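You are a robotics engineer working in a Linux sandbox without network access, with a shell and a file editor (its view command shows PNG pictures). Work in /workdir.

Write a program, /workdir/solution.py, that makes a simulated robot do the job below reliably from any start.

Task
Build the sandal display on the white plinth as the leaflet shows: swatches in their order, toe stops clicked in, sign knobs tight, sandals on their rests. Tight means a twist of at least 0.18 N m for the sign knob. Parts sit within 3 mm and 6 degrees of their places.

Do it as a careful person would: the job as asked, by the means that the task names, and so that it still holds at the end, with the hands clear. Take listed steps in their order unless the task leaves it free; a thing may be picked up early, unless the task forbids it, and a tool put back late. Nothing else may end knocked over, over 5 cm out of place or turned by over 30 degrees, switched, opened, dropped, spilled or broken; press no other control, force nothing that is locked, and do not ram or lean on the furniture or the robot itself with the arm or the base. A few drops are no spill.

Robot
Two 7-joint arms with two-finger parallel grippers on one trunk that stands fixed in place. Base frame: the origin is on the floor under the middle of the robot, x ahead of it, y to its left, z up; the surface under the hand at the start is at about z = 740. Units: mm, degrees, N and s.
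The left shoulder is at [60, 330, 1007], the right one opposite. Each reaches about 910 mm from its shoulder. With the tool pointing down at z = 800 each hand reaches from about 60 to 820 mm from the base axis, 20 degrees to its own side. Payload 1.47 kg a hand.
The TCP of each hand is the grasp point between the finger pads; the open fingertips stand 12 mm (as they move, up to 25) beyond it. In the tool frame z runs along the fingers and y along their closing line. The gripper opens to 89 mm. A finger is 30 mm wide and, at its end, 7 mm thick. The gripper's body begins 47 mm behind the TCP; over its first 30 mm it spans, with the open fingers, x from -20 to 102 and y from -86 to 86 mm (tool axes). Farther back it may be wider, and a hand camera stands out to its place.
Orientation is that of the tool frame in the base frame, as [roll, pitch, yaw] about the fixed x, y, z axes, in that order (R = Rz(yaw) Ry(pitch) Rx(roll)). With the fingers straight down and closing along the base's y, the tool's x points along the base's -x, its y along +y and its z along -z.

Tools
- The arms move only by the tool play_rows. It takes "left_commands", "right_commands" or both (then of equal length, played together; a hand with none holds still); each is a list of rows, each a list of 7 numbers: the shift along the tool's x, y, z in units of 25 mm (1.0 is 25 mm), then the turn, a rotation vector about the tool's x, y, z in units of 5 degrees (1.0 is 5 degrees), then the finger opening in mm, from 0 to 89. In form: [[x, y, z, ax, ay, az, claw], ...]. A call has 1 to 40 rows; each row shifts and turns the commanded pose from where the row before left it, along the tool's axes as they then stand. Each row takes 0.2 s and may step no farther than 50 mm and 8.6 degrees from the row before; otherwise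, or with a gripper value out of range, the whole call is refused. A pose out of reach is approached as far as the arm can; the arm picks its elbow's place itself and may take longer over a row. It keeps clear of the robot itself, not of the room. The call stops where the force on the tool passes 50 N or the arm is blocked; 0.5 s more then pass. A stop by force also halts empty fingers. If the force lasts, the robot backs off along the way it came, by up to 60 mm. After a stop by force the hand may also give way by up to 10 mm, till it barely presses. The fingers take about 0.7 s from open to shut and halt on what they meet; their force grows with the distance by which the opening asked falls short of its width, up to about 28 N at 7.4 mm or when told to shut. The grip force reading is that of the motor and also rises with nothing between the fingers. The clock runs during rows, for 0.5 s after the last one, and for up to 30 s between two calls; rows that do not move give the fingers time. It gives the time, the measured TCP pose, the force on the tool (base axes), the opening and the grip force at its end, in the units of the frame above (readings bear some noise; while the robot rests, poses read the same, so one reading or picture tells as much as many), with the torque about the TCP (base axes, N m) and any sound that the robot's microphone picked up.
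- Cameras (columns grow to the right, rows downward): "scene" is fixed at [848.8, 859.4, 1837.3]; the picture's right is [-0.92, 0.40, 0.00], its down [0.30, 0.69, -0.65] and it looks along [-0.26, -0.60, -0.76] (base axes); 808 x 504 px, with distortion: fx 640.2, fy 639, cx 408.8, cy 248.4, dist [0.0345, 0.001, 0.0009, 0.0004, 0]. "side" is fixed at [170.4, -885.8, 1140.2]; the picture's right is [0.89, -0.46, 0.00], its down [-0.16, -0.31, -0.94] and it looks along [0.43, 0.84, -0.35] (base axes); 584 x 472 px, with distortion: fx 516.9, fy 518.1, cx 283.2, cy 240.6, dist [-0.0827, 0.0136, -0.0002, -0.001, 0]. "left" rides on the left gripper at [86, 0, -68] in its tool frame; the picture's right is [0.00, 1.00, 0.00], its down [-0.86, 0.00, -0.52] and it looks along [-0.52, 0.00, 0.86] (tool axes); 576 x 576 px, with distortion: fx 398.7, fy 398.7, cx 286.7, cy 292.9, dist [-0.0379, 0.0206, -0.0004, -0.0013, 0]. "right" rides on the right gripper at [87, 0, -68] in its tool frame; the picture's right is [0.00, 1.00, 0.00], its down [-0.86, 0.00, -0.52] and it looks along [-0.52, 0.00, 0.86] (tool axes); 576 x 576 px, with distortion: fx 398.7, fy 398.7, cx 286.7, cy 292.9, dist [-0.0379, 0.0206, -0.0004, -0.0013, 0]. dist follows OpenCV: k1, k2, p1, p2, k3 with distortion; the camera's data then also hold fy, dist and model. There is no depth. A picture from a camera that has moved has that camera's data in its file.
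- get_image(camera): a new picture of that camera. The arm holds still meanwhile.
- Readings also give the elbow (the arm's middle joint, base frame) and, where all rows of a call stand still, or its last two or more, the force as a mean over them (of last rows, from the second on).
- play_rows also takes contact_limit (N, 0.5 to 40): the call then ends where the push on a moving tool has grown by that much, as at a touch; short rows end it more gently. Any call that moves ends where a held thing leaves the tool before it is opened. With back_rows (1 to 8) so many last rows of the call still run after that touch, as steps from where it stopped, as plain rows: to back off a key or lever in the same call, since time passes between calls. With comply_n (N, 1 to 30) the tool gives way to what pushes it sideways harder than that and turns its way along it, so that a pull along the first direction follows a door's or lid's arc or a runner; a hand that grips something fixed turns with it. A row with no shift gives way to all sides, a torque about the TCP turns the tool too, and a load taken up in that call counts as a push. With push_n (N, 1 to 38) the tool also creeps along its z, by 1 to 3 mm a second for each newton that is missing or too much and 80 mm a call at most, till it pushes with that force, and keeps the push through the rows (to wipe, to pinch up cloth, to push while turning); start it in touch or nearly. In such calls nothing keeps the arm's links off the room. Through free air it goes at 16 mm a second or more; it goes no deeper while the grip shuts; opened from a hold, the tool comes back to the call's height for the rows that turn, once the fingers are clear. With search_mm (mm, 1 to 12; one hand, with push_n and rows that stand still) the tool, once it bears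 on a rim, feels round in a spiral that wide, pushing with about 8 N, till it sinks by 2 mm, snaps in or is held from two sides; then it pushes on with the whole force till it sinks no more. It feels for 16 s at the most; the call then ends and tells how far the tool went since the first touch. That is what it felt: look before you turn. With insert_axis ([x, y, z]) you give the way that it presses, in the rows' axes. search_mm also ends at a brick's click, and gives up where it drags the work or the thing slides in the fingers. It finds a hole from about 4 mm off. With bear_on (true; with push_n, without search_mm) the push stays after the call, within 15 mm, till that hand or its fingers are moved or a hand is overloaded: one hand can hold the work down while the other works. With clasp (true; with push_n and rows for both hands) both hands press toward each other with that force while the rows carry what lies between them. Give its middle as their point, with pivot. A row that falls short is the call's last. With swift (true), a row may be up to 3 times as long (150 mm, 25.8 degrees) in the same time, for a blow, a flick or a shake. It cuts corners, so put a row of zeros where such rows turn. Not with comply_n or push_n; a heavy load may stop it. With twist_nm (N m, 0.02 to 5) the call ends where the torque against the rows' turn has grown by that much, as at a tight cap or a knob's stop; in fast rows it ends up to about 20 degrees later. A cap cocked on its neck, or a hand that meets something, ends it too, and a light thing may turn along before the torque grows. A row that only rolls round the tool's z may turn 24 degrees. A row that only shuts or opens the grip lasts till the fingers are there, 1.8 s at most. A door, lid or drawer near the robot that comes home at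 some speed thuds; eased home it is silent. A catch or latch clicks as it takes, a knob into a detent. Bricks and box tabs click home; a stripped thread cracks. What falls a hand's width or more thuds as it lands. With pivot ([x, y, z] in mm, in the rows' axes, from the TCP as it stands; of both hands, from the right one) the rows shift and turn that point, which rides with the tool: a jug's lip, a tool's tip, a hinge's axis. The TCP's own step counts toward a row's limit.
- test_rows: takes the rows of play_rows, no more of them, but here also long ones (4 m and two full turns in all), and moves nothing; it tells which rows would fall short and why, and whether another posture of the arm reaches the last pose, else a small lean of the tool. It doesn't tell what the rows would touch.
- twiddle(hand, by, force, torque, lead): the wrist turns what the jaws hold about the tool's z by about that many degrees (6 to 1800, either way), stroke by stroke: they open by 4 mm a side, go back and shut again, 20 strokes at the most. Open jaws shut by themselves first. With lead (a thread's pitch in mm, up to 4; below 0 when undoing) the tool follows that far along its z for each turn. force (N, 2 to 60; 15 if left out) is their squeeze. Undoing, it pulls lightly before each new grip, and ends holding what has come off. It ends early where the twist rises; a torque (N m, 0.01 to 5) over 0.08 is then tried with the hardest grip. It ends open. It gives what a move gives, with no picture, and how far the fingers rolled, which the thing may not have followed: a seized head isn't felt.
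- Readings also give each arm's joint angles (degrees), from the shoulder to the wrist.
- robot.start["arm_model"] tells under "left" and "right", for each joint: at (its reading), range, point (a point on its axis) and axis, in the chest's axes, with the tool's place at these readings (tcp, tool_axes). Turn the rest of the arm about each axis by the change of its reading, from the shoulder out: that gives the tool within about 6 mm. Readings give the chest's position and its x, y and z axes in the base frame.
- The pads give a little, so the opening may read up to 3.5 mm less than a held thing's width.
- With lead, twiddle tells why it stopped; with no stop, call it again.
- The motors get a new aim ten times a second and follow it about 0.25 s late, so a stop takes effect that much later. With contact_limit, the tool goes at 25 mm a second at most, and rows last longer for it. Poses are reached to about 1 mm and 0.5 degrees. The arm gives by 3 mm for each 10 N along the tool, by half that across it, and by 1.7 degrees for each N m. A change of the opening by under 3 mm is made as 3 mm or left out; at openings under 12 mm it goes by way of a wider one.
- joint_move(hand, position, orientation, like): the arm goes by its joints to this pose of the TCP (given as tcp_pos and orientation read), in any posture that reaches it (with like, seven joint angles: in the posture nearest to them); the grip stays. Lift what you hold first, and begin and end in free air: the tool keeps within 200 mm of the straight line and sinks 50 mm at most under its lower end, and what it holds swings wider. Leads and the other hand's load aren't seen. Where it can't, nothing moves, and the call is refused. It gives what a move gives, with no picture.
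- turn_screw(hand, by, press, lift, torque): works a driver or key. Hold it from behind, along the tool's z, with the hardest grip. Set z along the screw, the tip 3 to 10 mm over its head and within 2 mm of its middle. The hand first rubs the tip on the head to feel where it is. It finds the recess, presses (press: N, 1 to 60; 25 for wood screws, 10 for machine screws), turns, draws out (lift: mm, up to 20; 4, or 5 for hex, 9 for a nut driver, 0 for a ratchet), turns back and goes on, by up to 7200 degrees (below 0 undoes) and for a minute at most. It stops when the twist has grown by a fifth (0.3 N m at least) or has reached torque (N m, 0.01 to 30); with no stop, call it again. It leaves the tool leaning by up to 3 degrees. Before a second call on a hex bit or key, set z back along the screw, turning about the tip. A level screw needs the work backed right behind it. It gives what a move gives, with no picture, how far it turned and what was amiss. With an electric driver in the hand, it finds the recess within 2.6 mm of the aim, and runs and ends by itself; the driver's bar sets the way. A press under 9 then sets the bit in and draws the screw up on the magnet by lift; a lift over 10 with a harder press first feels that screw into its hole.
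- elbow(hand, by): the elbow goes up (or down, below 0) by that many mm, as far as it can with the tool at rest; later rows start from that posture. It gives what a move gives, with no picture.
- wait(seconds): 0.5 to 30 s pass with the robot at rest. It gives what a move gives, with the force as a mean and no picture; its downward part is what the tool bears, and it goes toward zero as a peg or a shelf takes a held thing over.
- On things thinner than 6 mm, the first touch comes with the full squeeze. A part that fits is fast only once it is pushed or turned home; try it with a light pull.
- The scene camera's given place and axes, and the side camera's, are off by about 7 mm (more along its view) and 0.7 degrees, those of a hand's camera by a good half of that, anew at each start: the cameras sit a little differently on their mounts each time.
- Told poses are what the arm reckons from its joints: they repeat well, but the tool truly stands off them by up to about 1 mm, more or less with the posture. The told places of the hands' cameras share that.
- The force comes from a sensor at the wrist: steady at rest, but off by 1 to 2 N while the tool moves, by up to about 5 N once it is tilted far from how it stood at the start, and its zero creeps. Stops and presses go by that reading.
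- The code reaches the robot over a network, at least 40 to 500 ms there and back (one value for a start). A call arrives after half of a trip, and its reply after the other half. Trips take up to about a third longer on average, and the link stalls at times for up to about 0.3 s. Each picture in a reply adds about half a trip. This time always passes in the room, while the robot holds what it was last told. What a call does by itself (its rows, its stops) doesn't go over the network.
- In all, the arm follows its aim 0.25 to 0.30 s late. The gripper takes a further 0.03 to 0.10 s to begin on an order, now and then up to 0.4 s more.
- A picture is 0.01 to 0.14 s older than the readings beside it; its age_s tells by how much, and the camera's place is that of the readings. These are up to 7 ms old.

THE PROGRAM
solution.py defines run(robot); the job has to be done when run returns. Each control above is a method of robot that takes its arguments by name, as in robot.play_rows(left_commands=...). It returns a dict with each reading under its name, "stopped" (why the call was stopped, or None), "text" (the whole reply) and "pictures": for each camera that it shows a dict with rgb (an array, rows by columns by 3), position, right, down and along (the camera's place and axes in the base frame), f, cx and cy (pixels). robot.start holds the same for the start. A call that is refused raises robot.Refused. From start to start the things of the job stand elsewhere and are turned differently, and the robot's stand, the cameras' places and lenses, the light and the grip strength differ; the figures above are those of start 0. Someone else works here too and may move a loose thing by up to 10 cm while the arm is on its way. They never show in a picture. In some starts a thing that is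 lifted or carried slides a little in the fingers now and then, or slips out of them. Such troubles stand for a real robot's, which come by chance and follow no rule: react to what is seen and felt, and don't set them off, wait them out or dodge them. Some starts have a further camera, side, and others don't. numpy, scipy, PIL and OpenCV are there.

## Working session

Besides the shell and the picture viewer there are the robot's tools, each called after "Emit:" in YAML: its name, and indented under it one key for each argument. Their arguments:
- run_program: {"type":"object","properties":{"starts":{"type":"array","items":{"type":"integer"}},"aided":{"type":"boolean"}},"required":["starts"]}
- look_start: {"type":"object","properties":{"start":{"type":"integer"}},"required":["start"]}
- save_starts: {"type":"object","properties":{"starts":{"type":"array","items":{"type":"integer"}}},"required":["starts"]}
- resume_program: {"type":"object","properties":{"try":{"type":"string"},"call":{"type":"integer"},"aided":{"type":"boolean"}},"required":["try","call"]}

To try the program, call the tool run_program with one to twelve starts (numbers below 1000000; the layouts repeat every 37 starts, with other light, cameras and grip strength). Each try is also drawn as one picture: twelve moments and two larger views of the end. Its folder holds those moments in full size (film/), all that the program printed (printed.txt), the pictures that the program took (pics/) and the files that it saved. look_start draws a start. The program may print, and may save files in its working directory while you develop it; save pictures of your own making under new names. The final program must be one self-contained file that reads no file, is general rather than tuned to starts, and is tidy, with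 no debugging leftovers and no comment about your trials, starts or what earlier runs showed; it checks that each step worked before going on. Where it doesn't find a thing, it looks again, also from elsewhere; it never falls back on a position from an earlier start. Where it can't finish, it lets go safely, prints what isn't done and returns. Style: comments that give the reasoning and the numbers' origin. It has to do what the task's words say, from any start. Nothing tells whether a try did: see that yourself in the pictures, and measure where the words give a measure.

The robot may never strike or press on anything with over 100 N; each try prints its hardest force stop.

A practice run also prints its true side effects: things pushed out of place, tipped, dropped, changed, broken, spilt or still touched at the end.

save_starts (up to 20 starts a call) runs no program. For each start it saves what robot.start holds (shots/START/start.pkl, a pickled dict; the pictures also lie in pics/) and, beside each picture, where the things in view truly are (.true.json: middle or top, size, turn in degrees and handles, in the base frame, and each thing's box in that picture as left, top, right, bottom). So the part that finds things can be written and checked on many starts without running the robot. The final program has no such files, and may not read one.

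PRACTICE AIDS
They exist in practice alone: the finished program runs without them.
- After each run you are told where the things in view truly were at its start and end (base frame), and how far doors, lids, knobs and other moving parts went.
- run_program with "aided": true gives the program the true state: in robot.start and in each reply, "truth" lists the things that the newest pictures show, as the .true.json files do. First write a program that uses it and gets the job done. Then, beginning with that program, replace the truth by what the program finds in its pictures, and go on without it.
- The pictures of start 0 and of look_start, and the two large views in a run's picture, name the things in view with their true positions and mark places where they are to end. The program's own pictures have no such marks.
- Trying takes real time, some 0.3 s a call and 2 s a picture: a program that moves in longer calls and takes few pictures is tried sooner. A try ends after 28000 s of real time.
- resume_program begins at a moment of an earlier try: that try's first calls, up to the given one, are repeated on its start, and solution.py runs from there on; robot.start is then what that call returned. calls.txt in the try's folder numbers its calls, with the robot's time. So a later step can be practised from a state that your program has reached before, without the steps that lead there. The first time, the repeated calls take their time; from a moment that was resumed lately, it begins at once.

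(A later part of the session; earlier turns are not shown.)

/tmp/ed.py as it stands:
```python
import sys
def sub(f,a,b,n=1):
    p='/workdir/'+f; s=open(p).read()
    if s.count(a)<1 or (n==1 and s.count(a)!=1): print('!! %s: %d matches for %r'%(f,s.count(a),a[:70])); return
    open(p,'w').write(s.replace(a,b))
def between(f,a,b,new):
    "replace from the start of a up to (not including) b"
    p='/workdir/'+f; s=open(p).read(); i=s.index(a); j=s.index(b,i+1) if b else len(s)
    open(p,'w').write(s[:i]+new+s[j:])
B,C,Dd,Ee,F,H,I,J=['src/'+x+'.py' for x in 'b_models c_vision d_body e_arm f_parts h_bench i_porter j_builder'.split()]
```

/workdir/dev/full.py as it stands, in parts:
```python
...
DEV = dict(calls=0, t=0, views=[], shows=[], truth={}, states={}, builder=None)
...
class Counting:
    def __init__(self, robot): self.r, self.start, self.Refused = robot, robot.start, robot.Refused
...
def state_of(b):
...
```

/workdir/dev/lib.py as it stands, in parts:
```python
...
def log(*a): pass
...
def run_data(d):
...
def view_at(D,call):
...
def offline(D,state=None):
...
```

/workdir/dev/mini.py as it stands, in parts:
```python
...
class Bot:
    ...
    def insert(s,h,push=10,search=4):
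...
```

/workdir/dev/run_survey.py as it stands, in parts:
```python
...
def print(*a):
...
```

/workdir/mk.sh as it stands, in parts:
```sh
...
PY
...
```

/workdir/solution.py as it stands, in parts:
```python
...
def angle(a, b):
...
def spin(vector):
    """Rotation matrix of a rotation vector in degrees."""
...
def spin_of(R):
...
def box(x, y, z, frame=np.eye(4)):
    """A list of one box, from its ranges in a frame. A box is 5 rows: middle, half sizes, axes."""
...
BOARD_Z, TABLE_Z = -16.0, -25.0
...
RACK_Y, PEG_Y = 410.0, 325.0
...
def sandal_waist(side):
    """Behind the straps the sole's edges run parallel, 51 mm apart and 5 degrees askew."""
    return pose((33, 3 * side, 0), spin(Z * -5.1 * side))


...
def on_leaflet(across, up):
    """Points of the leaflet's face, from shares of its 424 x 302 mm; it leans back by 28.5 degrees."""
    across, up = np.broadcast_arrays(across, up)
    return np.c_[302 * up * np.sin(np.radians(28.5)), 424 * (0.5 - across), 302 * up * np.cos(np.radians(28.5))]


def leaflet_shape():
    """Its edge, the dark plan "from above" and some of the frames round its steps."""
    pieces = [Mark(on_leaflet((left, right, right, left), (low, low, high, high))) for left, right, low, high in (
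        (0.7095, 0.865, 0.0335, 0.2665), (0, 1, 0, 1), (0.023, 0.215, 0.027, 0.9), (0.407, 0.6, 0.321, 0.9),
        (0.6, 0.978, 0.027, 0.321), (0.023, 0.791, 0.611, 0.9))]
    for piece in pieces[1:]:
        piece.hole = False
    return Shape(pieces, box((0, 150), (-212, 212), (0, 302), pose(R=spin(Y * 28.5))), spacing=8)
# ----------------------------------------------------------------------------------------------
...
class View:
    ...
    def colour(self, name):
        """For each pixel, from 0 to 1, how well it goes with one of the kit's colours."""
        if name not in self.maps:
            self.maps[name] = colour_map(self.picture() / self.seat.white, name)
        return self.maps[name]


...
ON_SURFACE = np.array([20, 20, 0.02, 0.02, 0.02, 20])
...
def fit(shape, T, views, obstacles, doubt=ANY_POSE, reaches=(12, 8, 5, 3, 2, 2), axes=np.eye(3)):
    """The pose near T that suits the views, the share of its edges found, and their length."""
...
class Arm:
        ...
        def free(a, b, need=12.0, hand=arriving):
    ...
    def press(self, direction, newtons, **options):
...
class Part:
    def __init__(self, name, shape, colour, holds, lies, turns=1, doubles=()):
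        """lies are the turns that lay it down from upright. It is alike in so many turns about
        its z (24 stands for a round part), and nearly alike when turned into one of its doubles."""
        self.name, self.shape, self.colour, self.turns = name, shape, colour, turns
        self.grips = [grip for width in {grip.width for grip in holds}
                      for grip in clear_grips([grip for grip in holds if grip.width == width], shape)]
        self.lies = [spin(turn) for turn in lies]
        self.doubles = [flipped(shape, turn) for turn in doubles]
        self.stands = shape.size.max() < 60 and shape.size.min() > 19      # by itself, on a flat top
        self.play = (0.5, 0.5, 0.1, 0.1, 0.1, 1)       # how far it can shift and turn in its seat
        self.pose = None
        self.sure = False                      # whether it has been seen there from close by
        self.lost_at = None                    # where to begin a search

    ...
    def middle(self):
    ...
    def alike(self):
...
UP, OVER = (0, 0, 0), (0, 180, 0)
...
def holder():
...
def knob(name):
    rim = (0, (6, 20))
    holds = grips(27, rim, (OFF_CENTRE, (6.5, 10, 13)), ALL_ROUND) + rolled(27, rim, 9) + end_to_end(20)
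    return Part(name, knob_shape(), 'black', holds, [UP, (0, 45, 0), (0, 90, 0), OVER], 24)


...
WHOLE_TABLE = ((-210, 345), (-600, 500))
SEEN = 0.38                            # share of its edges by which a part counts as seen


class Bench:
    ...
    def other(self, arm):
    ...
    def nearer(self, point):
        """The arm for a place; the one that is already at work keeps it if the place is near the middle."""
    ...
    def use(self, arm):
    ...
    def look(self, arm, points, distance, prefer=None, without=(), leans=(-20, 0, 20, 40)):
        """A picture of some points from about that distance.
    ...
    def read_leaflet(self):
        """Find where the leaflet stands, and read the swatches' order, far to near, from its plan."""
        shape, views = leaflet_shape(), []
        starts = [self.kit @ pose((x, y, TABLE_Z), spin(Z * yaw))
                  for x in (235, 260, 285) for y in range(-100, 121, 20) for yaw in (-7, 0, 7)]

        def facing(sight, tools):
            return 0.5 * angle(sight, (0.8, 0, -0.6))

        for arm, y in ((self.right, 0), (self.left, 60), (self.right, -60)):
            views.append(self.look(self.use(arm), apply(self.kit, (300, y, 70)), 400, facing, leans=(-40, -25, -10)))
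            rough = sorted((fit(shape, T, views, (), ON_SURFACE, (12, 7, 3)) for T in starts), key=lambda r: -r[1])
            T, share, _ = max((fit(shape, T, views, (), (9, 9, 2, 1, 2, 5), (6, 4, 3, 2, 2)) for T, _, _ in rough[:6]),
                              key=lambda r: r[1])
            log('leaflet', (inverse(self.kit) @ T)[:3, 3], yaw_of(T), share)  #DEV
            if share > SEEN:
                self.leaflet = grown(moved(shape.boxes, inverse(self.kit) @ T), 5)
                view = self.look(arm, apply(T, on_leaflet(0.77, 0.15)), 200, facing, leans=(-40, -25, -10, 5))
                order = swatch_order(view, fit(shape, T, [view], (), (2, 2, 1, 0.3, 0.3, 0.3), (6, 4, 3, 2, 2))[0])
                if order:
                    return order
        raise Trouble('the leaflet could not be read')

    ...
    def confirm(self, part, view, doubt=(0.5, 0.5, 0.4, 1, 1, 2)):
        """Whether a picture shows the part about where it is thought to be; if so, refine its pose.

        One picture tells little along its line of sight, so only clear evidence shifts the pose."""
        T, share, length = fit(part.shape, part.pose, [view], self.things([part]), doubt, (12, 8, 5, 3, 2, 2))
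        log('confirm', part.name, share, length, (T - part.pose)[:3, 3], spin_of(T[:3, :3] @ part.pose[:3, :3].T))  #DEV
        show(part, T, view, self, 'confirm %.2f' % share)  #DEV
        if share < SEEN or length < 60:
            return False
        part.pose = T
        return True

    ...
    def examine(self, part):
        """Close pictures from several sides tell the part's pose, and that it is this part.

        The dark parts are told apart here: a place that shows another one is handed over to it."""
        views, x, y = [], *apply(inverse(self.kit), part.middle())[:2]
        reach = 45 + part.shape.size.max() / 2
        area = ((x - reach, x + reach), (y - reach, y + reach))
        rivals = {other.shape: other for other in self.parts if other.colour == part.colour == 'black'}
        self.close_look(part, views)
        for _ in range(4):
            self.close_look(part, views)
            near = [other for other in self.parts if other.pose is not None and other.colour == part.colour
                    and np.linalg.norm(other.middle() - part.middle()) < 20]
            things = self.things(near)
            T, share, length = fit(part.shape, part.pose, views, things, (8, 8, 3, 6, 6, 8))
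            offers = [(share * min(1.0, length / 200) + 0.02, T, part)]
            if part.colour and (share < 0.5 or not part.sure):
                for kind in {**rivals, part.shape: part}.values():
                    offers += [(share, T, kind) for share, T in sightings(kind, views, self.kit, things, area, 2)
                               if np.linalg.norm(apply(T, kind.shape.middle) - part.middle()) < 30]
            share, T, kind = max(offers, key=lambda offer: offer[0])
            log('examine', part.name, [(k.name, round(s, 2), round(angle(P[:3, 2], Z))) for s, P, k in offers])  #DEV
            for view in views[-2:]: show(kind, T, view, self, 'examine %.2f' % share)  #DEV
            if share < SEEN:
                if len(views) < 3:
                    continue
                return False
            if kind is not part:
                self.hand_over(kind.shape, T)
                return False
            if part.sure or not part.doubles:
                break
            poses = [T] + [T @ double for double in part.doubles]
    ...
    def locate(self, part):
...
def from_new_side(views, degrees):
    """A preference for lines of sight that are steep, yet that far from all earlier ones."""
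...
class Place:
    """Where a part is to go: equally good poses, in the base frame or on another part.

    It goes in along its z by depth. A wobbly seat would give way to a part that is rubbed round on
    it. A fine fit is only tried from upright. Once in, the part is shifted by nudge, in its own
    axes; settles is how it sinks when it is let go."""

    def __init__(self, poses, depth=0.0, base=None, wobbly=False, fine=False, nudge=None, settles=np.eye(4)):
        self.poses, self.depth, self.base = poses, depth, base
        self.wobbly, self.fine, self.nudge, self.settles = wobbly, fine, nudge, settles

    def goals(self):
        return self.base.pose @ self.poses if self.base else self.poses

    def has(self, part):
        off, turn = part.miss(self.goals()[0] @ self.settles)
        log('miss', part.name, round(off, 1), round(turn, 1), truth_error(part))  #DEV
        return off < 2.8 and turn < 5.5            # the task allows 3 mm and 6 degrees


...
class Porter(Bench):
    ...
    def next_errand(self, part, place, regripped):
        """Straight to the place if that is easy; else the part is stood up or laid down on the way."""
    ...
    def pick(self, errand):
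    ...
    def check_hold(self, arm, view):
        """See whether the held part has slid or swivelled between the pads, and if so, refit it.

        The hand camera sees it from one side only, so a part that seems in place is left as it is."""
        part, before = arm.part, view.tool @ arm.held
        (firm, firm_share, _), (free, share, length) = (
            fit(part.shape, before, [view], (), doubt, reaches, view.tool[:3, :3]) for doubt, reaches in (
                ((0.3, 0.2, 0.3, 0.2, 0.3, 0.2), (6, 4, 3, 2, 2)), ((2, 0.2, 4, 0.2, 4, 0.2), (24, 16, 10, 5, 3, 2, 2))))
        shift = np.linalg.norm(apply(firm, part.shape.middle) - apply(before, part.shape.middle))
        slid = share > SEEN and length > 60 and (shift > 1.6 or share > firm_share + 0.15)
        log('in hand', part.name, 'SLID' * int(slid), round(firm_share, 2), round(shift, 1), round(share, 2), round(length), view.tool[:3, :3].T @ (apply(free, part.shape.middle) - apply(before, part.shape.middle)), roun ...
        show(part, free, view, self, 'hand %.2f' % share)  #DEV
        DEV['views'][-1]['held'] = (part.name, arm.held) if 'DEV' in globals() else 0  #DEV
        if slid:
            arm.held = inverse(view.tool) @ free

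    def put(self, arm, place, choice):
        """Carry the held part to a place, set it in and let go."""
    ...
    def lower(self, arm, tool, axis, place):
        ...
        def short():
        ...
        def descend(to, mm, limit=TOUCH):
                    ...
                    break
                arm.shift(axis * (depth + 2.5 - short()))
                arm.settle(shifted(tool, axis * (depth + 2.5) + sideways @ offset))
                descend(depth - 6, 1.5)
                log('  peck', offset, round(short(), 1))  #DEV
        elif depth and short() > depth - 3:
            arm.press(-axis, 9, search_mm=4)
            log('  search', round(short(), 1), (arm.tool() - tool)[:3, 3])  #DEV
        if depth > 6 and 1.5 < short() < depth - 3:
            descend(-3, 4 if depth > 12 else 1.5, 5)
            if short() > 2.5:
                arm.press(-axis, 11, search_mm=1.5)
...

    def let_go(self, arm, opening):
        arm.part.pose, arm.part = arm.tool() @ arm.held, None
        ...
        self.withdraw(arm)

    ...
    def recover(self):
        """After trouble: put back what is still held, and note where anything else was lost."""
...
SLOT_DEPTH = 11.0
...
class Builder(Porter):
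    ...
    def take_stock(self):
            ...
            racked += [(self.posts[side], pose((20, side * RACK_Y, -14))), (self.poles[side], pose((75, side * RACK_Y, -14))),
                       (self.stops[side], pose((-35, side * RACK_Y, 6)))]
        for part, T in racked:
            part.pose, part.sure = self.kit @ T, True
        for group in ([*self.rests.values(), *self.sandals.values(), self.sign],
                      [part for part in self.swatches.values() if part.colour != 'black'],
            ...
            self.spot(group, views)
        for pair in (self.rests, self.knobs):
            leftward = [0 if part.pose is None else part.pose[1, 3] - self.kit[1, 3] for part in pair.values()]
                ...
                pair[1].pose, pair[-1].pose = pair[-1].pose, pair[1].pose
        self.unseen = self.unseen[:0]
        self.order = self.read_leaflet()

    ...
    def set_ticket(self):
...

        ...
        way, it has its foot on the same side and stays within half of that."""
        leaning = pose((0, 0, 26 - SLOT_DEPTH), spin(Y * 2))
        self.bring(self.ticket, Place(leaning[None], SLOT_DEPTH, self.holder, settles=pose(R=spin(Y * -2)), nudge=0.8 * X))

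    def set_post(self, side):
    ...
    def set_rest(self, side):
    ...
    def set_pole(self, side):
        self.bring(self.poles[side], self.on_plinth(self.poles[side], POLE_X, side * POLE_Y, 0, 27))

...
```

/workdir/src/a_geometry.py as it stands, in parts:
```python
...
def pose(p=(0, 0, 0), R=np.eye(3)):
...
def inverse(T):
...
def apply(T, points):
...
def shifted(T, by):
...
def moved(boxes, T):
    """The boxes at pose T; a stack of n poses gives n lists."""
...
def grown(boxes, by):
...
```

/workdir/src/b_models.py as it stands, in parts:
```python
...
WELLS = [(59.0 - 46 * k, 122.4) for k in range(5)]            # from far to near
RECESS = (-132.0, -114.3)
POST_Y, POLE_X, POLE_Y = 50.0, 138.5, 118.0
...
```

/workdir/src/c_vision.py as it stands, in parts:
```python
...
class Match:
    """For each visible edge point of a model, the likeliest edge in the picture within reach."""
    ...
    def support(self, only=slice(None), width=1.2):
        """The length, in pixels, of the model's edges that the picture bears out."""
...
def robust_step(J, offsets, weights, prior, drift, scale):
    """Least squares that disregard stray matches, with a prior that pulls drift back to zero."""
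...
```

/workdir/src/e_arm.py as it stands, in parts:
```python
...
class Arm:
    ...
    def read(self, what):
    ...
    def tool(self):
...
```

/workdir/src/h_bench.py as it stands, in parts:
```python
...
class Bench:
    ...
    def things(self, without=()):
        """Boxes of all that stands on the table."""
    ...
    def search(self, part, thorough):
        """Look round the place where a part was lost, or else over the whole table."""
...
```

View /workdir/v/a.png

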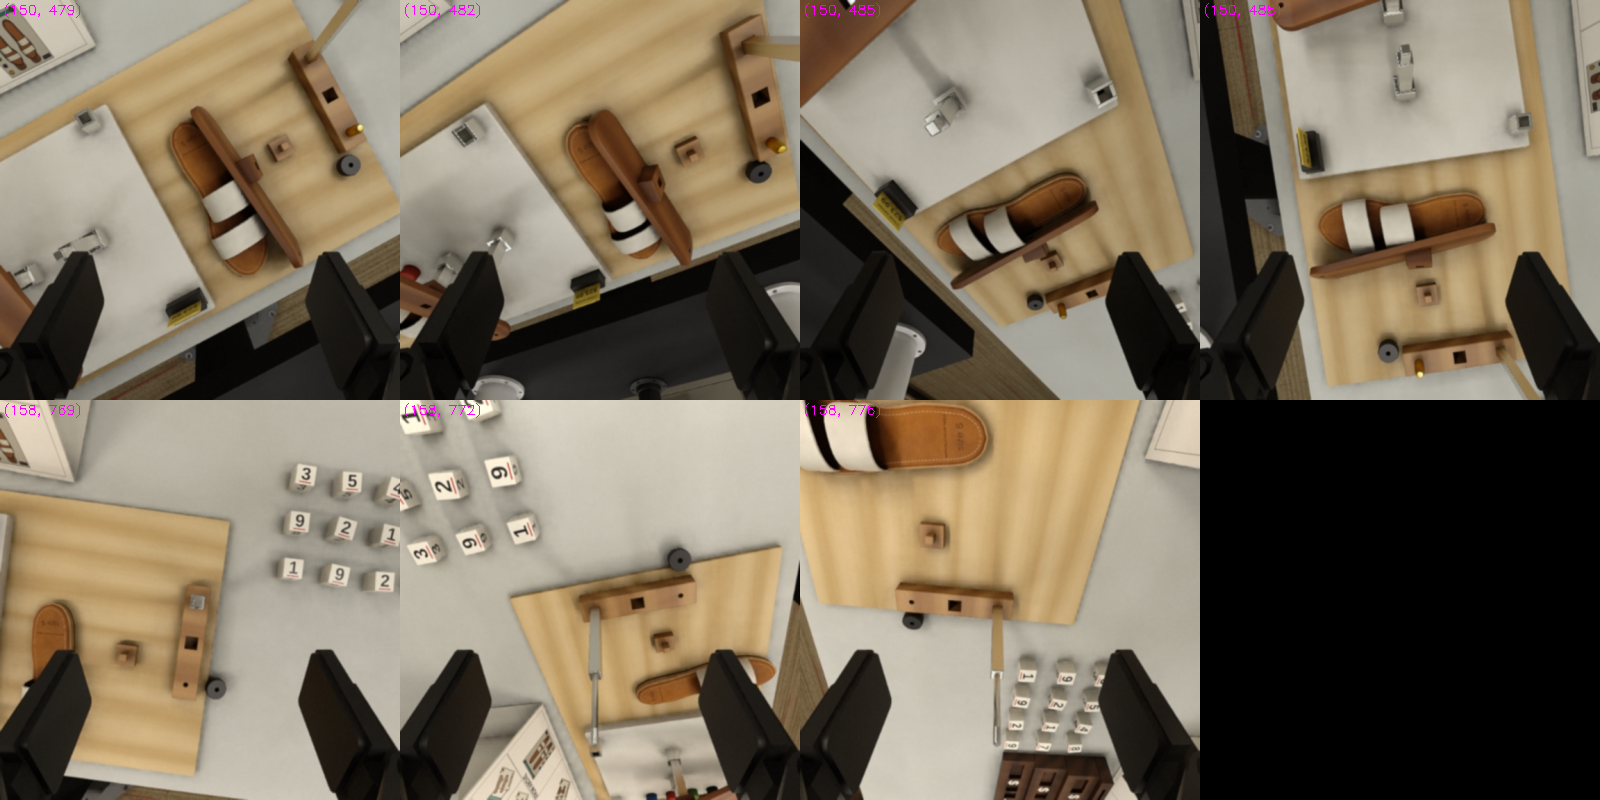

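```bash
cd /workdir; cat > /tmp/hov.py <<'E'
import sys,re; sys.path.insert(0,'/workdir/dev')
from lib import *
np.set_printoptions(precision=1)
rows=[]
for n in (149,150,153,157,158,160,161):
    D=run_data('025_start%d'%n); LOG=open(D['dir']+'/log.txt').read().split('\n')
    kit=D['final']['kit']; true=pose(np.round(kit[:3,3]/5)*5); seen=set()
    for x in D['views']:
        if 'held' not in x: continue
        name,held=x['held']; key=name.split()[-1]
        if key not in('swatch','holder','post','pole') : continue
        step=max(k for k,s in D['states'].items() if s['call']<x['call']); b=offline(D,step)
        part=[p for p in b.parts if p.name==name][0]; v=view_at(D,x['call']); T=v.tool@held
        rel=apply(inverse(kit),T[:3,3])
        seats=np.array(WELLS+[RECESS,(0,50),(0,-50),(POLE_X,POLE_Y),(POLE_X,-POLE_Y)]); d=np.linalg.norm(seats-rel[:2],axis=1)
        if d.min()>4 or name in seen: continue
        seen.add(name); seat=np.array([*seats[d.argmin()],0])
        p=apply(T,part.shape.middle); t=min([t for t in x['truth'] if key in t['name']],key=lambda t:np.linalg.norm(p-t['centre']),default=None)
        if t is None: continue
        e=((p-t['centre'])-(apply(kit,seat)-apply(true,seat)))[:2]   # the shift that the aim needs
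        v.others=np.vstack([v.others,grown(moved(part.shape.boxes,T),1.5)])
        part.pose=None; obst=grown(b.things(),-0.8); out=[]
        K=kit.copy()
        for reach in (5,3,2,2):
            m=Match(b.plinth,K,v,obst,reach); r=np.linalg.norm(m.points-apply(kit,seat),axis=1)
            w=m.strength*m.length/6/(1+(r/60)**2)
            st=robust_step(m.slope[:,:2],m.offset,w,np.ones(2)/1.5**2,(K-kit)[:2,3],0.6+reach/3); K=shifted(K,np.r_[st,0])
        s=(K-kit)[:2,3]
        touch=[re.search(r'touch (\S+) of (\S+)',l).groups() for l in LOG if ' touch ' in l and ' of ' in l and int(l.split()[0])>x['call']][0]
        ok=float(touch[0])<float(touch[1])-3
        rows.append((e,s,ok,key)); print(n,name[:13].ljust(13),'need',e,'seen',s,'left',e-s,'IN' if ok else 'rim %.1f'%(float(touch[1])-float(touch[0])),round(m.support()),'tilt',t['tilt'])
E=np.array([r[0] for r in rows]); S=np.array([r[1] for r in rows])
print('rms before',np.sqrt((E**2).mean(0)).round(2).tolist(),'after',np.sqrt(((E-S)**2).mean(0)).round(2).tolist(),'mean',(E-S).mean(0))
E
python /tmp/hov.py
```

```text
149 blue swatch   need [-0.6  1. ] seen [-0.  -0.1] left [-0.6  1.1] rim 0.5 701 tilt 1
149 red swatch    need [ 0.8 -1. ] seen [0.9 0.1] left [-0.1 -1.1] IN 884 tilt 0
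149 green swatch  need [-1.4 -1. ] seen [-0.1  0.1] left [-1.3 -1.1] IN 641 tilt 1
149 black swatch  need [-0.1 -0.6] seen [-0.2 -0.5] left [ 0.1 -0.1] IN 585 tilt 1
149 yellow swatch need [-1.  -0.6] seen [ 0.1 -0.6] left [-1.1  0.1] IN 409 tilt 1
149 ticket holder need [-1.3 -1.1] seen [ 0.5 -0.1] left [-1.8 -1. ] rim 1.7 540 tilt 0
149 short post    need [ 0.6 -0.1] seen [0.6 0. ] left [ 0.  -0.1] rim 1.8 209 tilt 1
149 long post     need [-0.1 -0.7] seen [0.7 1. ] left [-0.7 -1.7] IN 539 tilt 1
149 left sign pol need [ 1.  -0.5] seen [0.7 0.2] left [ 0.2 -0.7] IN 573 tilt 1
149 right sign po need [-1.1 -0. ] seen [ 0.1 -0.2] left [-1.2  0.2] IN 544 tilt 1
150 blue swatch   need [-0.7 -0.3] seen [-0.3  0.2] left [-0.4 -0.4] rim 0.6 862 tilt 0
150 red swatch    need [-1.6 -0.4] seen [ 0.2 -0.1] left [-1.7 -0.3] rim 1.1 482 tilt 1
150 green swatch  need [0.  0.2] seen [ 0.3 -0.1] left [-0.3  0.3] rim 2.6 508 tilt 2
150 black swatch  need [ 0.3 -0.1] seen [ 0.1 -1.2] left [0.1 1.1] IN 455 tilt 1
150 yellow swatch need [-0.  -1.2] seen [-0.2 -1.3] left [0.2 0.1] rim 0.8 429 tilt 1
150 ticket holder need [-1.1 -0.4] seen [ 1.5 -1. ] left [-2.7  0.6] rim 0.7 442 tilt 2
150 short post    need [0.3 0.6] seen [-0.4  0.2] left [0.6 0.4] rim 0.4 379 tilt 1
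150 long post     need [0.2 0.3] seen [-0.9  0.6] left [ 1.1 -0.2] rim 2.1 1035 tilt 1
153 blue swatch   need [-0.3 -1.5] seen [ 0.1 -0.1] left [-0.4 -1.4] rim 0.8 728 tilt 1
153 red swatch    need [ 0.1 -0.7] seen [ 0.3 -0.4] left [-0.2 -0.3] IN 558 tilt 1
153 green swatch  need [-0.4 -0.9] seen [ 0.2 -0.2] left [-0.6 -0.7] IN 441 tilt 1
153 black swatch  need [ 0.3 -1.5] seen [-0.1 -0. ] left [ 0.4 -1.5] rim 0.4 898 tilt 0
153 yellow swatch need [0.5 0.1] seen [0.5 0.2] left [ 0.  -0.1] IN 347 tilt 1
153 ticket holder need [ 0.6 -0.3] seen [-0.3 -0.3] left [0.9 0. ] IN 280 tilt 1
153 short post    need [ 0.1 -0.6] seen [-0.6 -0.1] left [ 0.7 -0.6] IN 318 tilt 0
153 long post     need [ 0.2 -0.1] seen [-0.3 -0.4] left [0.5 0.2] IN 987 tilt 1
153 left sign pol need [ 0.5 -0.2] seen [-0.2  0.4] left [ 0.7 -0.6] IN 711 tilt 0
153 right sign po need [-0.1 -0.3] seen [-0.1 -0.8] left [0.1 0.5] IN 414 tilt 0
157 blue swatch   need [0.1 1.5] seen [-0.5  0.3] left [0.7 1.2] rim -0.8 723 tilt 0
157 red swatch    need [-0.8 -1. ] seen [-0.5  0.4] left [-0.3 -1.4] IN 571 tilt 1
157 green swatch  need [-0.1  0.4] seen [0.2 1. ] left [-0.3 -0.6] IN 584 tilt 1
157 black swatch  need [-0.4  0.1] seen [0.1 1. ] left [-0.5 -0.9] IN 622 tilt 1
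157 yellow swatch need [-1.5 -0.9] seen [-0.5  0.6] left [-1.1 -1.5] rim 1.4 259 tilt 2
157 ticket holder need [ 0.  -0.8] seen [ 0.6 -0.1] left [-0.6 -0.8] rim 0.5 304 tilt 1
157 short post    need [0.8 0.7] seen [0.3 0.6] left [0.5 0.1] IN 296 tilt 1
157 long post     need [ 1. -0.] seen [-0.1  1. ] left [ 1.1 -1. ] IN 771 tilt 2
157 left sign pol need [-0.2  0.3] seen [0.2 0.6] left [-0.4 -0.3] rim 1.1 369 tilt 0
158 blue swatch   need [-0.1 -0.2] seen [ 0.6 -0. ] left [-0.7 -0.1] IN 351 tilt 1
158 red swatch    need [-0.4 -0. ] seen [0.7 0.8] left [-1.1 -0.9] IN 454 tilt 1
158 green swatch  need [1.6 1.7] seen [-0.6  0.1] left [2.2 1.6] rim -1.1 727 tilt 1
158 black swatch  need [1.1 1.5] seen [-0.2  0.3] left [1.3 1.3] rim 0.0 838 tilt 1
158 yellow swatch need [-0.4 -1.8] seen [ 0.2 -0.1] left [-0.6 -1.7] IN 741 tilt 1
158 ticket holder need [ 1.6 -0.2] seen [1.1 0.6] left [ 0.5 -0.8] rim 0.9 537 tilt 1
158 short post    need [-0.8 -0.5] seen [-1.1 -0.9] left [0.3 0.4] rim 1.1 606 tilt 1
158 long post     need [ 0.4 -0. ] seen [-0.6 -0.8] left [1.  0.7] rim 0.8 352 tilt 1
158 left sign pol need [-0.7 -2.6] seen [-0.8 -0. ] left [ 0.  -2.6] rim 0.9 325 tilt 0
160 blue swatch   need [-0.1  0.5] seen [-0.1  0.4] left [-0.1  0.1] rim 0.9 704 tilt 0
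160 red swatch    need [-0.1 -0.1] seen [ 0.4 -0.4] left [-0.5  0.2] IN 692 tilt 2
160 green swatch  need [ 1.2 -0.3] seen [ 0.1 -0.2] left [ 1.1 -0.1] rim 1.3 806 tilt 1
160 black swatch  need [ 0.2 -0.4] seen [-0.1 -0.6] left [0.3 0.2] IN 456 tilt 1
160 yellow swatch need [-0.1  0. ] seen [-0.3 -0.7] left [0.2 0.7] IN 420 tilt 1
160 ticket holder need [-0.2 -0.5] seen [-0. -1.] left [-0.2  0.5] IN 547 tilt 1
160 short post    need [ 1.3 -0.1] seen [-0.1 -0. ] left [ 1.4 -0.1] IN 343 tilt 1
160 long post     need [1.3 0.8] seen [-0.4  0.3] left [1.7 0.6] IN 750 tilt 0
160 left sign pol need [ 0.5 -0. ] seen [-0.4  0.3] left [ 0.9 -0.3] IN 550 tilt 0
160 right sign po need [-0.9  0.2] seen [-0.3 -0.4] left [-0.6  0.6] IN 381 tilt 0
161 blue swatch   need [-0.6  0.5] seen [-0.9 -0.1] left [0.2 0.6] IN 685 tilt 1
161 red swatch    need [-0.5  0.3] seen [0.1 0.2] left [-0.6  0.1] IN 758 tilt 1
161 green swatch  need [0.  0.1] seen [-0.3  0.1] left [0.3 0.1] rim 0.3 605 tilt 1
161 black swatch  need [ 0.3 -1.4] seen [-0.5 -0.7] left [ 0.8 -0.7] rim 1.0 729 tilt 1
161 yellow swatch need [-0.7 -0.9] seen [-0.7 -1.3] left [0.  0.4] rim 0.4 556 tilt 1
161 ticket holder need [ 0.7 -1.8] seen [ 0.  -0.7] left [ 0.7 -1.1] rim -0.3 485 tilt 1
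161 short post    need [-1.2 -0.6] seen [-1.  -0.8] left [-0.2  0.2] IN 629 tilt 2
161 long post     need [ 0.4 -0.1] seen [-0.6 -1.8] left [0.9 1.7] IN 485 tilt 1
161 left sign pol need [0.7 0. ] seen [ 0.  -0.3] left [0.7 0.4] IN 43 tilt 1
161 right sign po need [-0.1 -0.6] seen [ 0. -0.] left [-0.1 -0.6] IN 349 tilt 1
rms before [0.74, 0.82] after [0.85, 0.85] mean [ 0.  -0.2]
```

```bash
cd /workdir; cat > dev/ins.py <<'E'
import sys,re,glob
for d in sorted(glob.glob('/workdir/runs/'+sys.argv[1]+'*')):
    try: L=open(d+'/log.txt').read().split('\n')
    except OSError: continue
    cur=None
    for l in L:
        if ' in hand ' in l: name=re.search(r'in hand (.*?)( SLID|  )',l).group(1); cur=[]; t0=int(l.split()[1])
        elif cur is not None and re.search(r'  (touch|search|peck|seated) ',l):
            w=l.split()[2:]; 
            if w[0]=='touch': cur.append('t %s/%s'%(w[1],w[3]))
            elif w[0]=='peck': cur.append('p'+w[-1])
            else: cur.append(w[0][:4]+' '+re.sub(r'\s+',' ',' '.join(w[1:])))
            if w[0]=='seated':
                if len(cur)>2 or float(w[1])>1.5: print(d[-3:],name,'%ds'%(int(l.split()[1])-t0),'|'.join(cur))
                cur=None
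E
python dev/ins.py 025 | cut -c1-190
```

```text
149 blue swatch 9s t 7.5/8.0|sear 0.6 [-0.4 0.1 0.6]|seat 0.6 [-0.4 0.1 0.6] [0. 1. 1.]
149 ticket holder 10s t 6.3/8.0|sear -0.6 [-1.3 -0.6 -0.6]|seat -0.6 [-1.3 -0.6 -0.6] [ 0.4 -0.4 0.6]
149 short post 25s t 20.7/22.5|sear -0.2 [ 1.1 0.4 -0.2]|seat -0.2 [ 1.1 0.4 -0.2] [ 2. -2. 6.3]
149 left shoe rest 35s t 22.7/18|sear 14.1 [-0.2 -4.4 14.1]|seat 10.2 [ 1.1 -5.3 10.2] [-1.1 1.2 8.4]
149 left shoe rest 25s t 13.3/18|seat 1.9 [ 0.2 -1.8 1.9] [0.3 0.1 8.5]
149 sign 11s t 65.0/70.5|seat 2.1 [-0.2 -1. 2.1] [0.3 0.5 1.1]
150 blue swatch 7s t 7.4/8.0|sear 0.7 [-1.3 -0.3 0.7]|seat 0.7 [-1.3 -0.3 0.7] [0.1 0.9 0.8]
150 red swatch 11s t 6.9/8.0|sear -0.3 [-1.7 -0.2 -0.3]|seat -0.3 [-1.7 -0.2 -0.3] [0. 1.3 1.6]
150 green swatch 9s t 5.4/8.0|sear -0.8 [-0.5 -0.1 -0.8]|seat -0.8 [-0.5 -0.1 -0.8] [-0.6 0.8 1.8]
150 yellow swatch 10s t 7.2/8.0|sear 0.3 [ 0.4 -1.5 0.3]|seat 0.3 [ 0.4 -1.5 0.3] [-0.3 0.9 1. ]
150 ticket holder 25s t 7.3/8.0|sear 0.6 [-0.8 0.4 0.6]|seat 0.6 [-0.8 0.4 0.6] [-3.8 3.7 1.6]
150 ticket 15s t 10.8/11.0|sear -0.0 [-1.5 3.5 0. ]|seat -0.0 [-1.5 3.5 0. ] [-0.4 -0.3 0.7]
150 short post 13s t 22.1/22.5|sear -0.1 [ 0.4 2.1 -0.1]|seat -0.1 [ 0.4 2.1 -0.1] [-1.2 -0.7 -0.1]
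150 long post 23s t 20.4/22.5|sear -1.1 [-0.5 -0.5 -1.1]|seat -1.1 [-0.5 -0.5 -1.1] [-0.3 6. 6. ]
153 blue swatch 9s t 7.2/8.0|sear 0.2 [-0.9 -1.1 0.2]|seat 0.2 [-0.9 -1.1 0.2] [-0.2 -0.2 0.5]
153 black swatch 7s t 1.7/0.0|seat 1.7 [0.6 0.2 1.7] [ 0.1 -0.3 0. ]
153 black swatch 9s t 7.6/8.0|sear 0.9 [-1.1 -1.5 0.9]|seat 0.9 [-1.1 -1.5 0.9] [0.6 0.7 1.6]
153 ticket 12s t 11.4/11.0|sear 0.3 [2.6 2.7 0.4]|seat 0.3 [2.6 2.7 0.4] [-1. -0.5 0.7]
153 left shoe rest 30s t 19.8/18|sear 11.3 [-2.5 -2. 11.3]|seat 6.8 [-0.8 -2.2 6.8] [-0.5 -7.1 5.3]
157 blue swatch 14s t 8.8/8.0|sear 0.8 [0.1 1.8 0.8]|seat 0.8 [0.1 1.8 0.8] [-0.3 0.1 0.4]
157 yellow swatch 11s t 6.6/8.0|sear -0.1 [-0.8 -0.3 -0.1]|seat -0.1 [-0.8 -0.3 -0.1] [-0.2 1.1 0.3]
157 ticket holder 11s t 7.5/8.0|sear 0.0 [-1.4 -0.6 0. ]|seat 0.0 [-1.4 -0.6 0. ] [0.9 0.5 0.3]
157 ticket 21s t 11.3/11.0|sear 1.0 [-0.3 7.1 1. ]|seat 1.0 [-0.3 7.1 1. ] [ 1.4 -0.1 0.4]
157 left shoe rest 27s t 22.1/18|sear 14.8 [-0.1 -1.9 14.8]|seat 10.1 [ 0.6 -2.5 10.1] [ 1.3 -4.5 5. ]
157 left sign pole 16s t 25.9/27|sear 25.4 [-4.3 -7.2 25.4]|seat 25.4 [-4.3 -7.2 25.4] [ 2.2 -0.2 5.2]
157 left sign pole 43s t 24.6/27|sear 23.3 [ 0. -0.4 23.3]|seat 22.9 [-1.5 -0.5 22.9] [2.4 1.5 6.5]
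157 left sign pole 25s t 23.3/27|seat 22.8 [ 0. -0.7 22.8] [1.4 0.8 6.2]
157 left sign pole 39s t 16.9/18.0|sear 14.3 [ 0.1 0.2 14.3]|seat 12.6 [ 1.3 0.6 12.6] [1.6 0.3 6.9]
157 left sign pole 25s t 12.0/18.0|seat 9.2 [0.1 0.4 9.2] [ 1.6 -0.7 6.8]
157 left sign pole 25s t 11.7/18.0|seat 5.7 [ 1. -0.7 5.7] [ 1.3 -1.1 7.7]
158 green swatch 10s t 9.1/8.0|sear 1.1 [-0.4 1.2 1.1]|seat 1.1 [-0.4 1.2 1.1] [0.7 0.3 0.9]
158 black swatch 10s t 8.0/8.0|sear 0.0 [0.3 1.3 0. ]|seat 0.0 [0.3 1.3 0. ] [ 0.3 -0.3 1.2]
158 ticket holder 6s t 4.5/0.0|seat 4.5 [ 0.2 -0.2 4.5] [ 0.8 -1. 1.3]
158 ticket holder 6s t 4.5/0.0|seat 4.5 [0. 0.5 4.5] [ 1. -2. 0.4]
158 ticket holder 6s t 4.6/0.0|seat 4.6 [-0.4 0.4 4.6] [ 1.1 -1.3 1.4]
158 ticket holder 6s t 3.3/0.0|seat 3.3 [-0.3 -0.1 3.3] [ 1.9 -1.7 -0.4]
158 ticket holder 24s t 7.1/8.0|sear 0.1 [ 1.7 -1.8 0.1]|seat 0.1 [ 1.7 -1.8 0.1] [1. 2.8 0.7]
158 ticket 13s t 10.0/11.0|sear -0.7 [ 0.6 -3.1 -0.7]|seat -0.7 [ 0.6 -3.1 -0.7] [-0.3 0.3 -0.1]
158 short post 12s t 21.4/22.5|sear -0.1 [-0.7 -1.6 -0.1]|seat -0.1 [-0.7 -1.6 -0.1] [-0.4 0.9 0. ]
158 long post 10s t 21.7/22.5|sear 0.2 [ 0.6 -0.2 0.2]|seat 0.2 [ 0.6 -0.2 0.2] [-0.9 0. 1.2]
158 right shoe rest 26s t 12.3/18|seat 3.1 [ 1.1 -0.2 3.1] [-0.1 -0.7 6.3]
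158 right shoe rest 26s t 11.6/18|seat 3.4 [1.5 0. 3.4] [-1.3 -0.6 7. ]
158 right shoe rest 25s t 12.5/18|seat 2.9 [ 0.4 -0.7 2.9] [0.2 0.5 6.9]
158 right shoe rest 22s t 12.0/18|seat 3.0 [ 0.5 -0. 3. ] [-0.2 0.9 6.3]
158 right shoe rest 25s t 11.5/18|seat 2.8 [ 1.5 -0.6 2.8] [-0.6 1.1 7.8]
158 right shoe rest 8s t 12.5/18|seat 2.5 [ 1. -0. 2.5] [ 0.4 -0.5 0.9]
158 left sign pole 14s t 26.1/27|sear 0.1 [ 1. -3.1 0.1]|seat 0.1 [ 1. -3.1 0.1] [ 0. 1.2 -0.2]
160 blue swatch 9s t 7.1/8.0|sear 0.3 [-1.1 -0.2 0.3]|seat 0.3 [-1.1 -0.2 0.3] [0.3 0.5 1.1]
160 green swatch 23s t 6.7/8.0|sear 1.1 [1.1 1.7 1.1]|seat 1.1 [1.1 1.7 1.1] [-3.5 -7.6 11.4]
160 sign 14s t 70.1/70.5|p63.7|seat 0.3 [ 1.6 -0.3 0.3] [-0.5 -0.1 3. ]
160 left sign knob 24s t 7.9/8.5|p7.8|p7.8|p2.6|seat -0.2 [-0.8 0.5 -0.2] [-1. 0.6 4.2]
161 green swatch 11s t 7.7/8.0|sear 0.8 [-0.1 0.6 0.8]|seat 0.8 [-0.1 0.6 0.8] [-0.3 0.1 0.3]
161 black swatch 18s t 7.0/8.0|sear 0.5 [-2.2 -1.1 0.5]|seat 0.5 [-2.2 -1.1 0.5] [ 0.5 0.1 -0.3]
161 yellow swatch 14s t 7.6/8.0|sear 0.5 [-1.5 -0.7 0.5]|seat 0.5 [-1.5 -0.7 0.5] [ 1.3 -0.6 0.9]
161 ticket holder 15s t 8.3/8.0|sear 0.9 [-0.3 -1.5 0.9]|seat 0.9 [-0.3 -1.5 0.9] [-0.1 -0.5 0.3]
161 ticket 9s t 10.7/11.0|sear -0.0 [-0.2 -0.4 -0. ]|seat -0.0 [-0.2 -0.4 -0. ] [-0.5 -0.1 0.3]
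161 left sign knob 67s t 8.6/8.5|p8.3|p8.5|p8.6|p8.6|p8.6|p8.5|p8.5|p8.4|p3.0|seat 0.5 [0.3 2.2 0.5] [-0.2 -0.4 2.6]
161 right sign knob 16s t 7.0/8.5|p2.5|seat -0.9 [ 1.1 -0. -0.9] [-0.1 -0.4 2.4]
```

```bash
cd /workdir; cat > /tmp/e1.py <<'E'
exec(open('/tmp/ed.py').read())
# memory
sub(C,"""        if name not in self.maps:
            self.maps[name] = colour_map""","""        if name not in self.maps:
            if len(self.maps) > 3:
                self.maps.clear()              # they take 1.3 MB each and are quickly made anew
            self.maps[name] = colour_map""")
# leaflet
sub(B,"it leans back by 28.5 degrees","it leans back by 29.5 degrees")
sub(B,"np.sin(np.radians(28.5)), 424 * (0.5 - across), 302 * up * np.cos(np.radians(28.5))]","np.sin(np.radians(29.5)), 424 * (0.5 - across), 302 * up * np.cos(np.radians(29.5))]")
sub(B,"pose(R=spin(Y * 28.5))","pose(R=spin(Y * 29.5))")
between(H,"        shape, views = leaflet_shape(), []","            log('leaflet'",'''        shape, views = leaflet_shape(), []

        def facing(sight, tools):
            return 0.5 * angle(sight, (0.8, 0, -0.6))

        def best(poses, doubt, reaches):
            return max((fit(shape, T, views, (), doubt, reaches) for T in poses), key=lambda result: result[1])

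        for arm, y in ((self.right, 0), (self.left, 60), (self.right, -80)):
            views.append(self.look(self.use(arm), apply(self.kit, (300, y, 70)), 400, facing, leans=(-40, -25, -10)))
            # Its long lines tell distance and turn wherever it stands sideways; that is scanned next.
            T = best([self.kit @ pose((x, 0, TABLE_Z + 3), spin(Z * yaw)) for x in range(205, 311, 15)
                      for yaw in range(-12, 13, 4)], ON_SURFACE, (12, 7, 3))[0]
            T = best([T @ pose(Y * aside) for aside in range(-240, 241, 6)], ON_SURFACE, (5, 3))[0]
            T, share, _ = best([T], (9, 9, 2, 1, 2, 5), (6, 4, 3, 2, 2))
''')
sub(H,"if share > SEEN:\n                self.leaflet","if share > 0.5:\n                self.leaflet")
# ticket faces the robot whichever way round the holder sits
sub(J,"""        leaning = pose((0, 0, 26 - SLOT_DEPTH), spin(Y * 2))
""","""        leaning = pose((0, 0, 26 - SLOT_DEPTH), spin(Y * 2))
        self.holder.pose = max(self.holder.pose @ self.holder.alike(), key=lambda T: T[:3, 0] @ self.kit[:3, 0])
""")
# rests come on their pegs
sub(J,"""                       (self.stops[side], pose((-35, side * RACK_Y, 6)))]""","""                       (self.stops[side], pose((-35, side * RACK_Y, 6))),
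                       (self.rests[side], pose((-9.9, side * PEG_Y, -3), spin(Y * -3.5)))]""")
sub(J,"([*self.rests.values(), *self.sandals.values(), self.sign],","([*self.sandals.values(), self.sign],")
between(J,"        for pair in (self.rests, self.knobs):","        self.unseen = self.unseen[:0]","""        leftward = [0 if part.pose is None else part.pose[1, 3] - self.kit[1, 3] for part in self.knobs.values()]
        if leftward[0] < leftward[1]:
            self.knobs[1].pose, self.knobs[-1].pose = self.knobs[-1].pose, self.knobs[1].pose
""")
sub(B,"pose((33, 3 * side, 0), spin(Z * -5.1 * side))","pose((33, 1.8 * side, 0), spin(Z * -4.6 * side))")
sub(J,"POLE_X, side * POLE_Y, 0, 27))","POLE_X, side * POLE_Y, 0, 27, wobbly=True))")
sub(I,"""It goes in along its z by depth. A wobbly seat would give way to a part that is rubbed round on
    it.""","""It goes in along its z by depth. Where it is wobbly, rubbing round on the rim would shift the seat or
    swivel the part in the fingers.""")
between(I,"        if depth > 6 and 1.5 < short() < depth - 3:","    def let_go","""        # A part may have slid in the fingers unseen, so it counts as in once it is well down;
        # the look after letting go decides.
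        enough = min(0.55 * depth, 7) if depth else 9
        if depth > 6 and 1.5 < short() < depth - 3:
            descend(-3, 4 if depth > 12 else 1.5, 5)
            if short() > enough:
                arm.press(-axis, 11, search_mm=1.5)
        log('  seated', round(short(), 1), (arm.tool() - tool)[:3, 3], arm.read('contact_force'))  #DEV
        return short() < enough

""")
sub(I,"""        shift = np.linalg.norm(apply(firm, part.shape.middle) - apply(before, part.shape.middle))
        slid = share > SEEN and length > 60 and (shift > 1.6 or share > firm_share + 0.15)
""","""        shift = apply(before, part.shape.middle)[2] - apply(free, part.shape.middle)[2]
        swivel = np.linalg.norm(spin_of(free[:3, :3] @ before[:3, :3].T))
        slid = share > max(0.5, firm_share + 0.15) and length > 60 and (shift > 2 or swivel > 5)
""")
sub(I,"(firm, firm_share, _), (free","(_, firm_share, _), (free")
sub(I,"""        """ + '"""' + """See whether the held part has slid or swivelled between the pads""","""        """ + '"""' + """See whether the held part has slid down or swivelled between the pads""")
# how much of its edges a part has to show
sub(F,"""    def __init__(self, name, shape, colour, holds, lies, turns=1, doubles=()):""","""    def __init__(self, name, shape, colour, holds, lies, turns=1, doubles=(), proof=0.38):""")
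sub(F,"""and nearly alike when turned into one of its doubles.\"\"\"
        self.name, self.shape, self.colour, self.turns = name, shape, colour, turns""","""and nearly alike when turned into one of its doubles.
        It counts as seen where the pictures bear out the share proof of its edges.\"\"\"
        self.name, self.shape, self.colour, self.turns, self.proof = name, shape, colour, turns, proof""")
sub(F,"(0, 90, 0), OVER], 24)","(0, 90, 0), OVER], 24, proof=0.27)")
sub(H,"if share < SEEN or length < 60:","if share < part.proof or length < 60:")
sub(H,"            if share < SEEN:\n                if len(views)","            if share < kind.proof:\n                if len(views)")
sub(H,"SEEN = 0.38                            # share of its edges by which a part counts as seen\n","")
sub(H,"if other.colour == part.colour == 'black'}","if other.colour == part.colour == 'black' and not other.sure}")
E
python /tmp/e1.py; grep -n "SEEN" src/*; cat >> dev/full.py <<'E'
# practice drops: DROPS maps a part's name to the number of carried rows after which the fingers open
DROPS = {}
_play = Arm.play
def dropping_play(arm, rows, **options):
    name = arm.part.name if arm.part else None
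    if name in DROPS and not options and np.abs(np.array(rows)[:, :6]).sum() > 0:
        if DROPS[name] < len(rows):
            k = DROPS.pop(name); wide = min(arm.span + 22, 89)
            rows = rows[:k] + [[*r[:6], wide] for r in rows[k:k + 2]] + [[0] * 6 + [wide]] * 2 + [[0] * 7] * 3
            reply = _play(arm, rows); log('DROPPED', name, apply(inverse(DEV['builder'].kit), apply(arm.tool() @ arm.held, arm.part.shape.middle)))
            return dict(reply, stopped='the held thing left the tool')
        DROPS[name] -= len(rows)
    return _play(arm, rows, **options)
Arm.play = dropping_play
E
cat > dev/exp.py <<'E'
def experiment(b):
    rng = np.random.default_rng(int(abs(b.kit[0, 3] * 7 + b.kit[1, 3] * 1000)))
    s = int(rng.choice([1, -1]))
    jobs = [(b.posts[s], lambda: b.set_post(s)), (b.posts[-s], lambda: b.set_post(-s)), (b.stops[s], None), (b.poles[s], lambda: b.set_pole(s)), (b.poles[-s], lambda: b.set_pole(-s)), (b.stops[-s], None),
            (b.ticket, None), (b.rests[s], lambda: b.set_rest(s)), (b.sandals[-s], None), (b.sign, b.set_sign)]
    class Got(Exception): pass
    def grab(part, place): raise Got(place)
    for part, work in jobs:
        try:
            place = None
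            if work:
                b.bring = grab
                try: work()
                except Got as g: place = g.args[0]
            else:
                side = 1 if part.pose[1, 3] > b.kit[1, 3] else -1
                p = dict(stop=(-127, 50 * side, 75), sandal=(0, 50 * side, 100), ticket=(*RECESS, 20))[part.name.split()[-1]]
                place = Place(b.kit @ pose(p) @ part.alike())
            if not part.sure: b.locate(part)
            e = b.next_errand(part, place, False); DROPS[part.name] = int(rng.integers(4, 15))
            try:
                b.pick(e); b.put(e.arm, e.place, e.choice); log('not dropped'); DROPS.clear(); continue
            except Trouble as t: log('TROUBLE', t); b.recover()
            if part.pose is not None or part.lost_at is None: continue
            x, y, _ = apply(inverse(b.kit), part.lost_at); first = DEV['calls']
            point, arm, views = apply(b.kit, (x, y, BOARD_Z)), b.use(b.nearer(part.lost_at)), []
            for _ in range(3): views.append(b.look(arm, point, 380, prefer=from_new_side(views, 40), leans=(0, 15, 30, 45)))
            T = [t for v in DEV['views'][-3:] for t in v['truth'] if part.name.split()[-1] in t['name']]
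            known = [p.middle() for p in b.parts if p.pose is not None and p.name.split()[-1] == part.name.split()[-1]] + [c for n, c, *_ in DEV.setdefault('drops', []) if n.split()[-1] == part.name.split()[-1]]
            T = [t for t in T if all(np.linalg.norm(k - t['centre']) > 15 for k in known)]
            if not T: log('LOST', part.name); continue
            t = T[-1]; c = np.array(t['centre']); log('LIES', part.name, apply(inverse(b.kit), c), t['tilt'], t['yaw'], t['size'])
            b.unseen = np.vstack([b.unseen, box((-60, 60), (-60, 60), (-20, 25), pose(apply(inverse(b.kit), c)))]); views = []
            for _ in range(2): views.append(b.look(b.use(b.nearer(c)), c, 150 + 0.65 * part.shape.size.max(), from_new_side(views, 45), [part]))
            DEV['drops'].append((part.name, c, t, part.lost_at, first, DEV['calls'], pickle.loads(pickle.dumps(state_of(b)))))
        except Trouble as t: log('GAVE UP', part.name, t); DROPS.clear()
Builder.steps = lambda b: [('stock', b.take_stock), ('experiment', lambda: experiment(b))]
E
./mk.sh dev && cat dev/exp.py >> solution.py && python -m py_compile solution.py
```

```text
2416 solution.py
```

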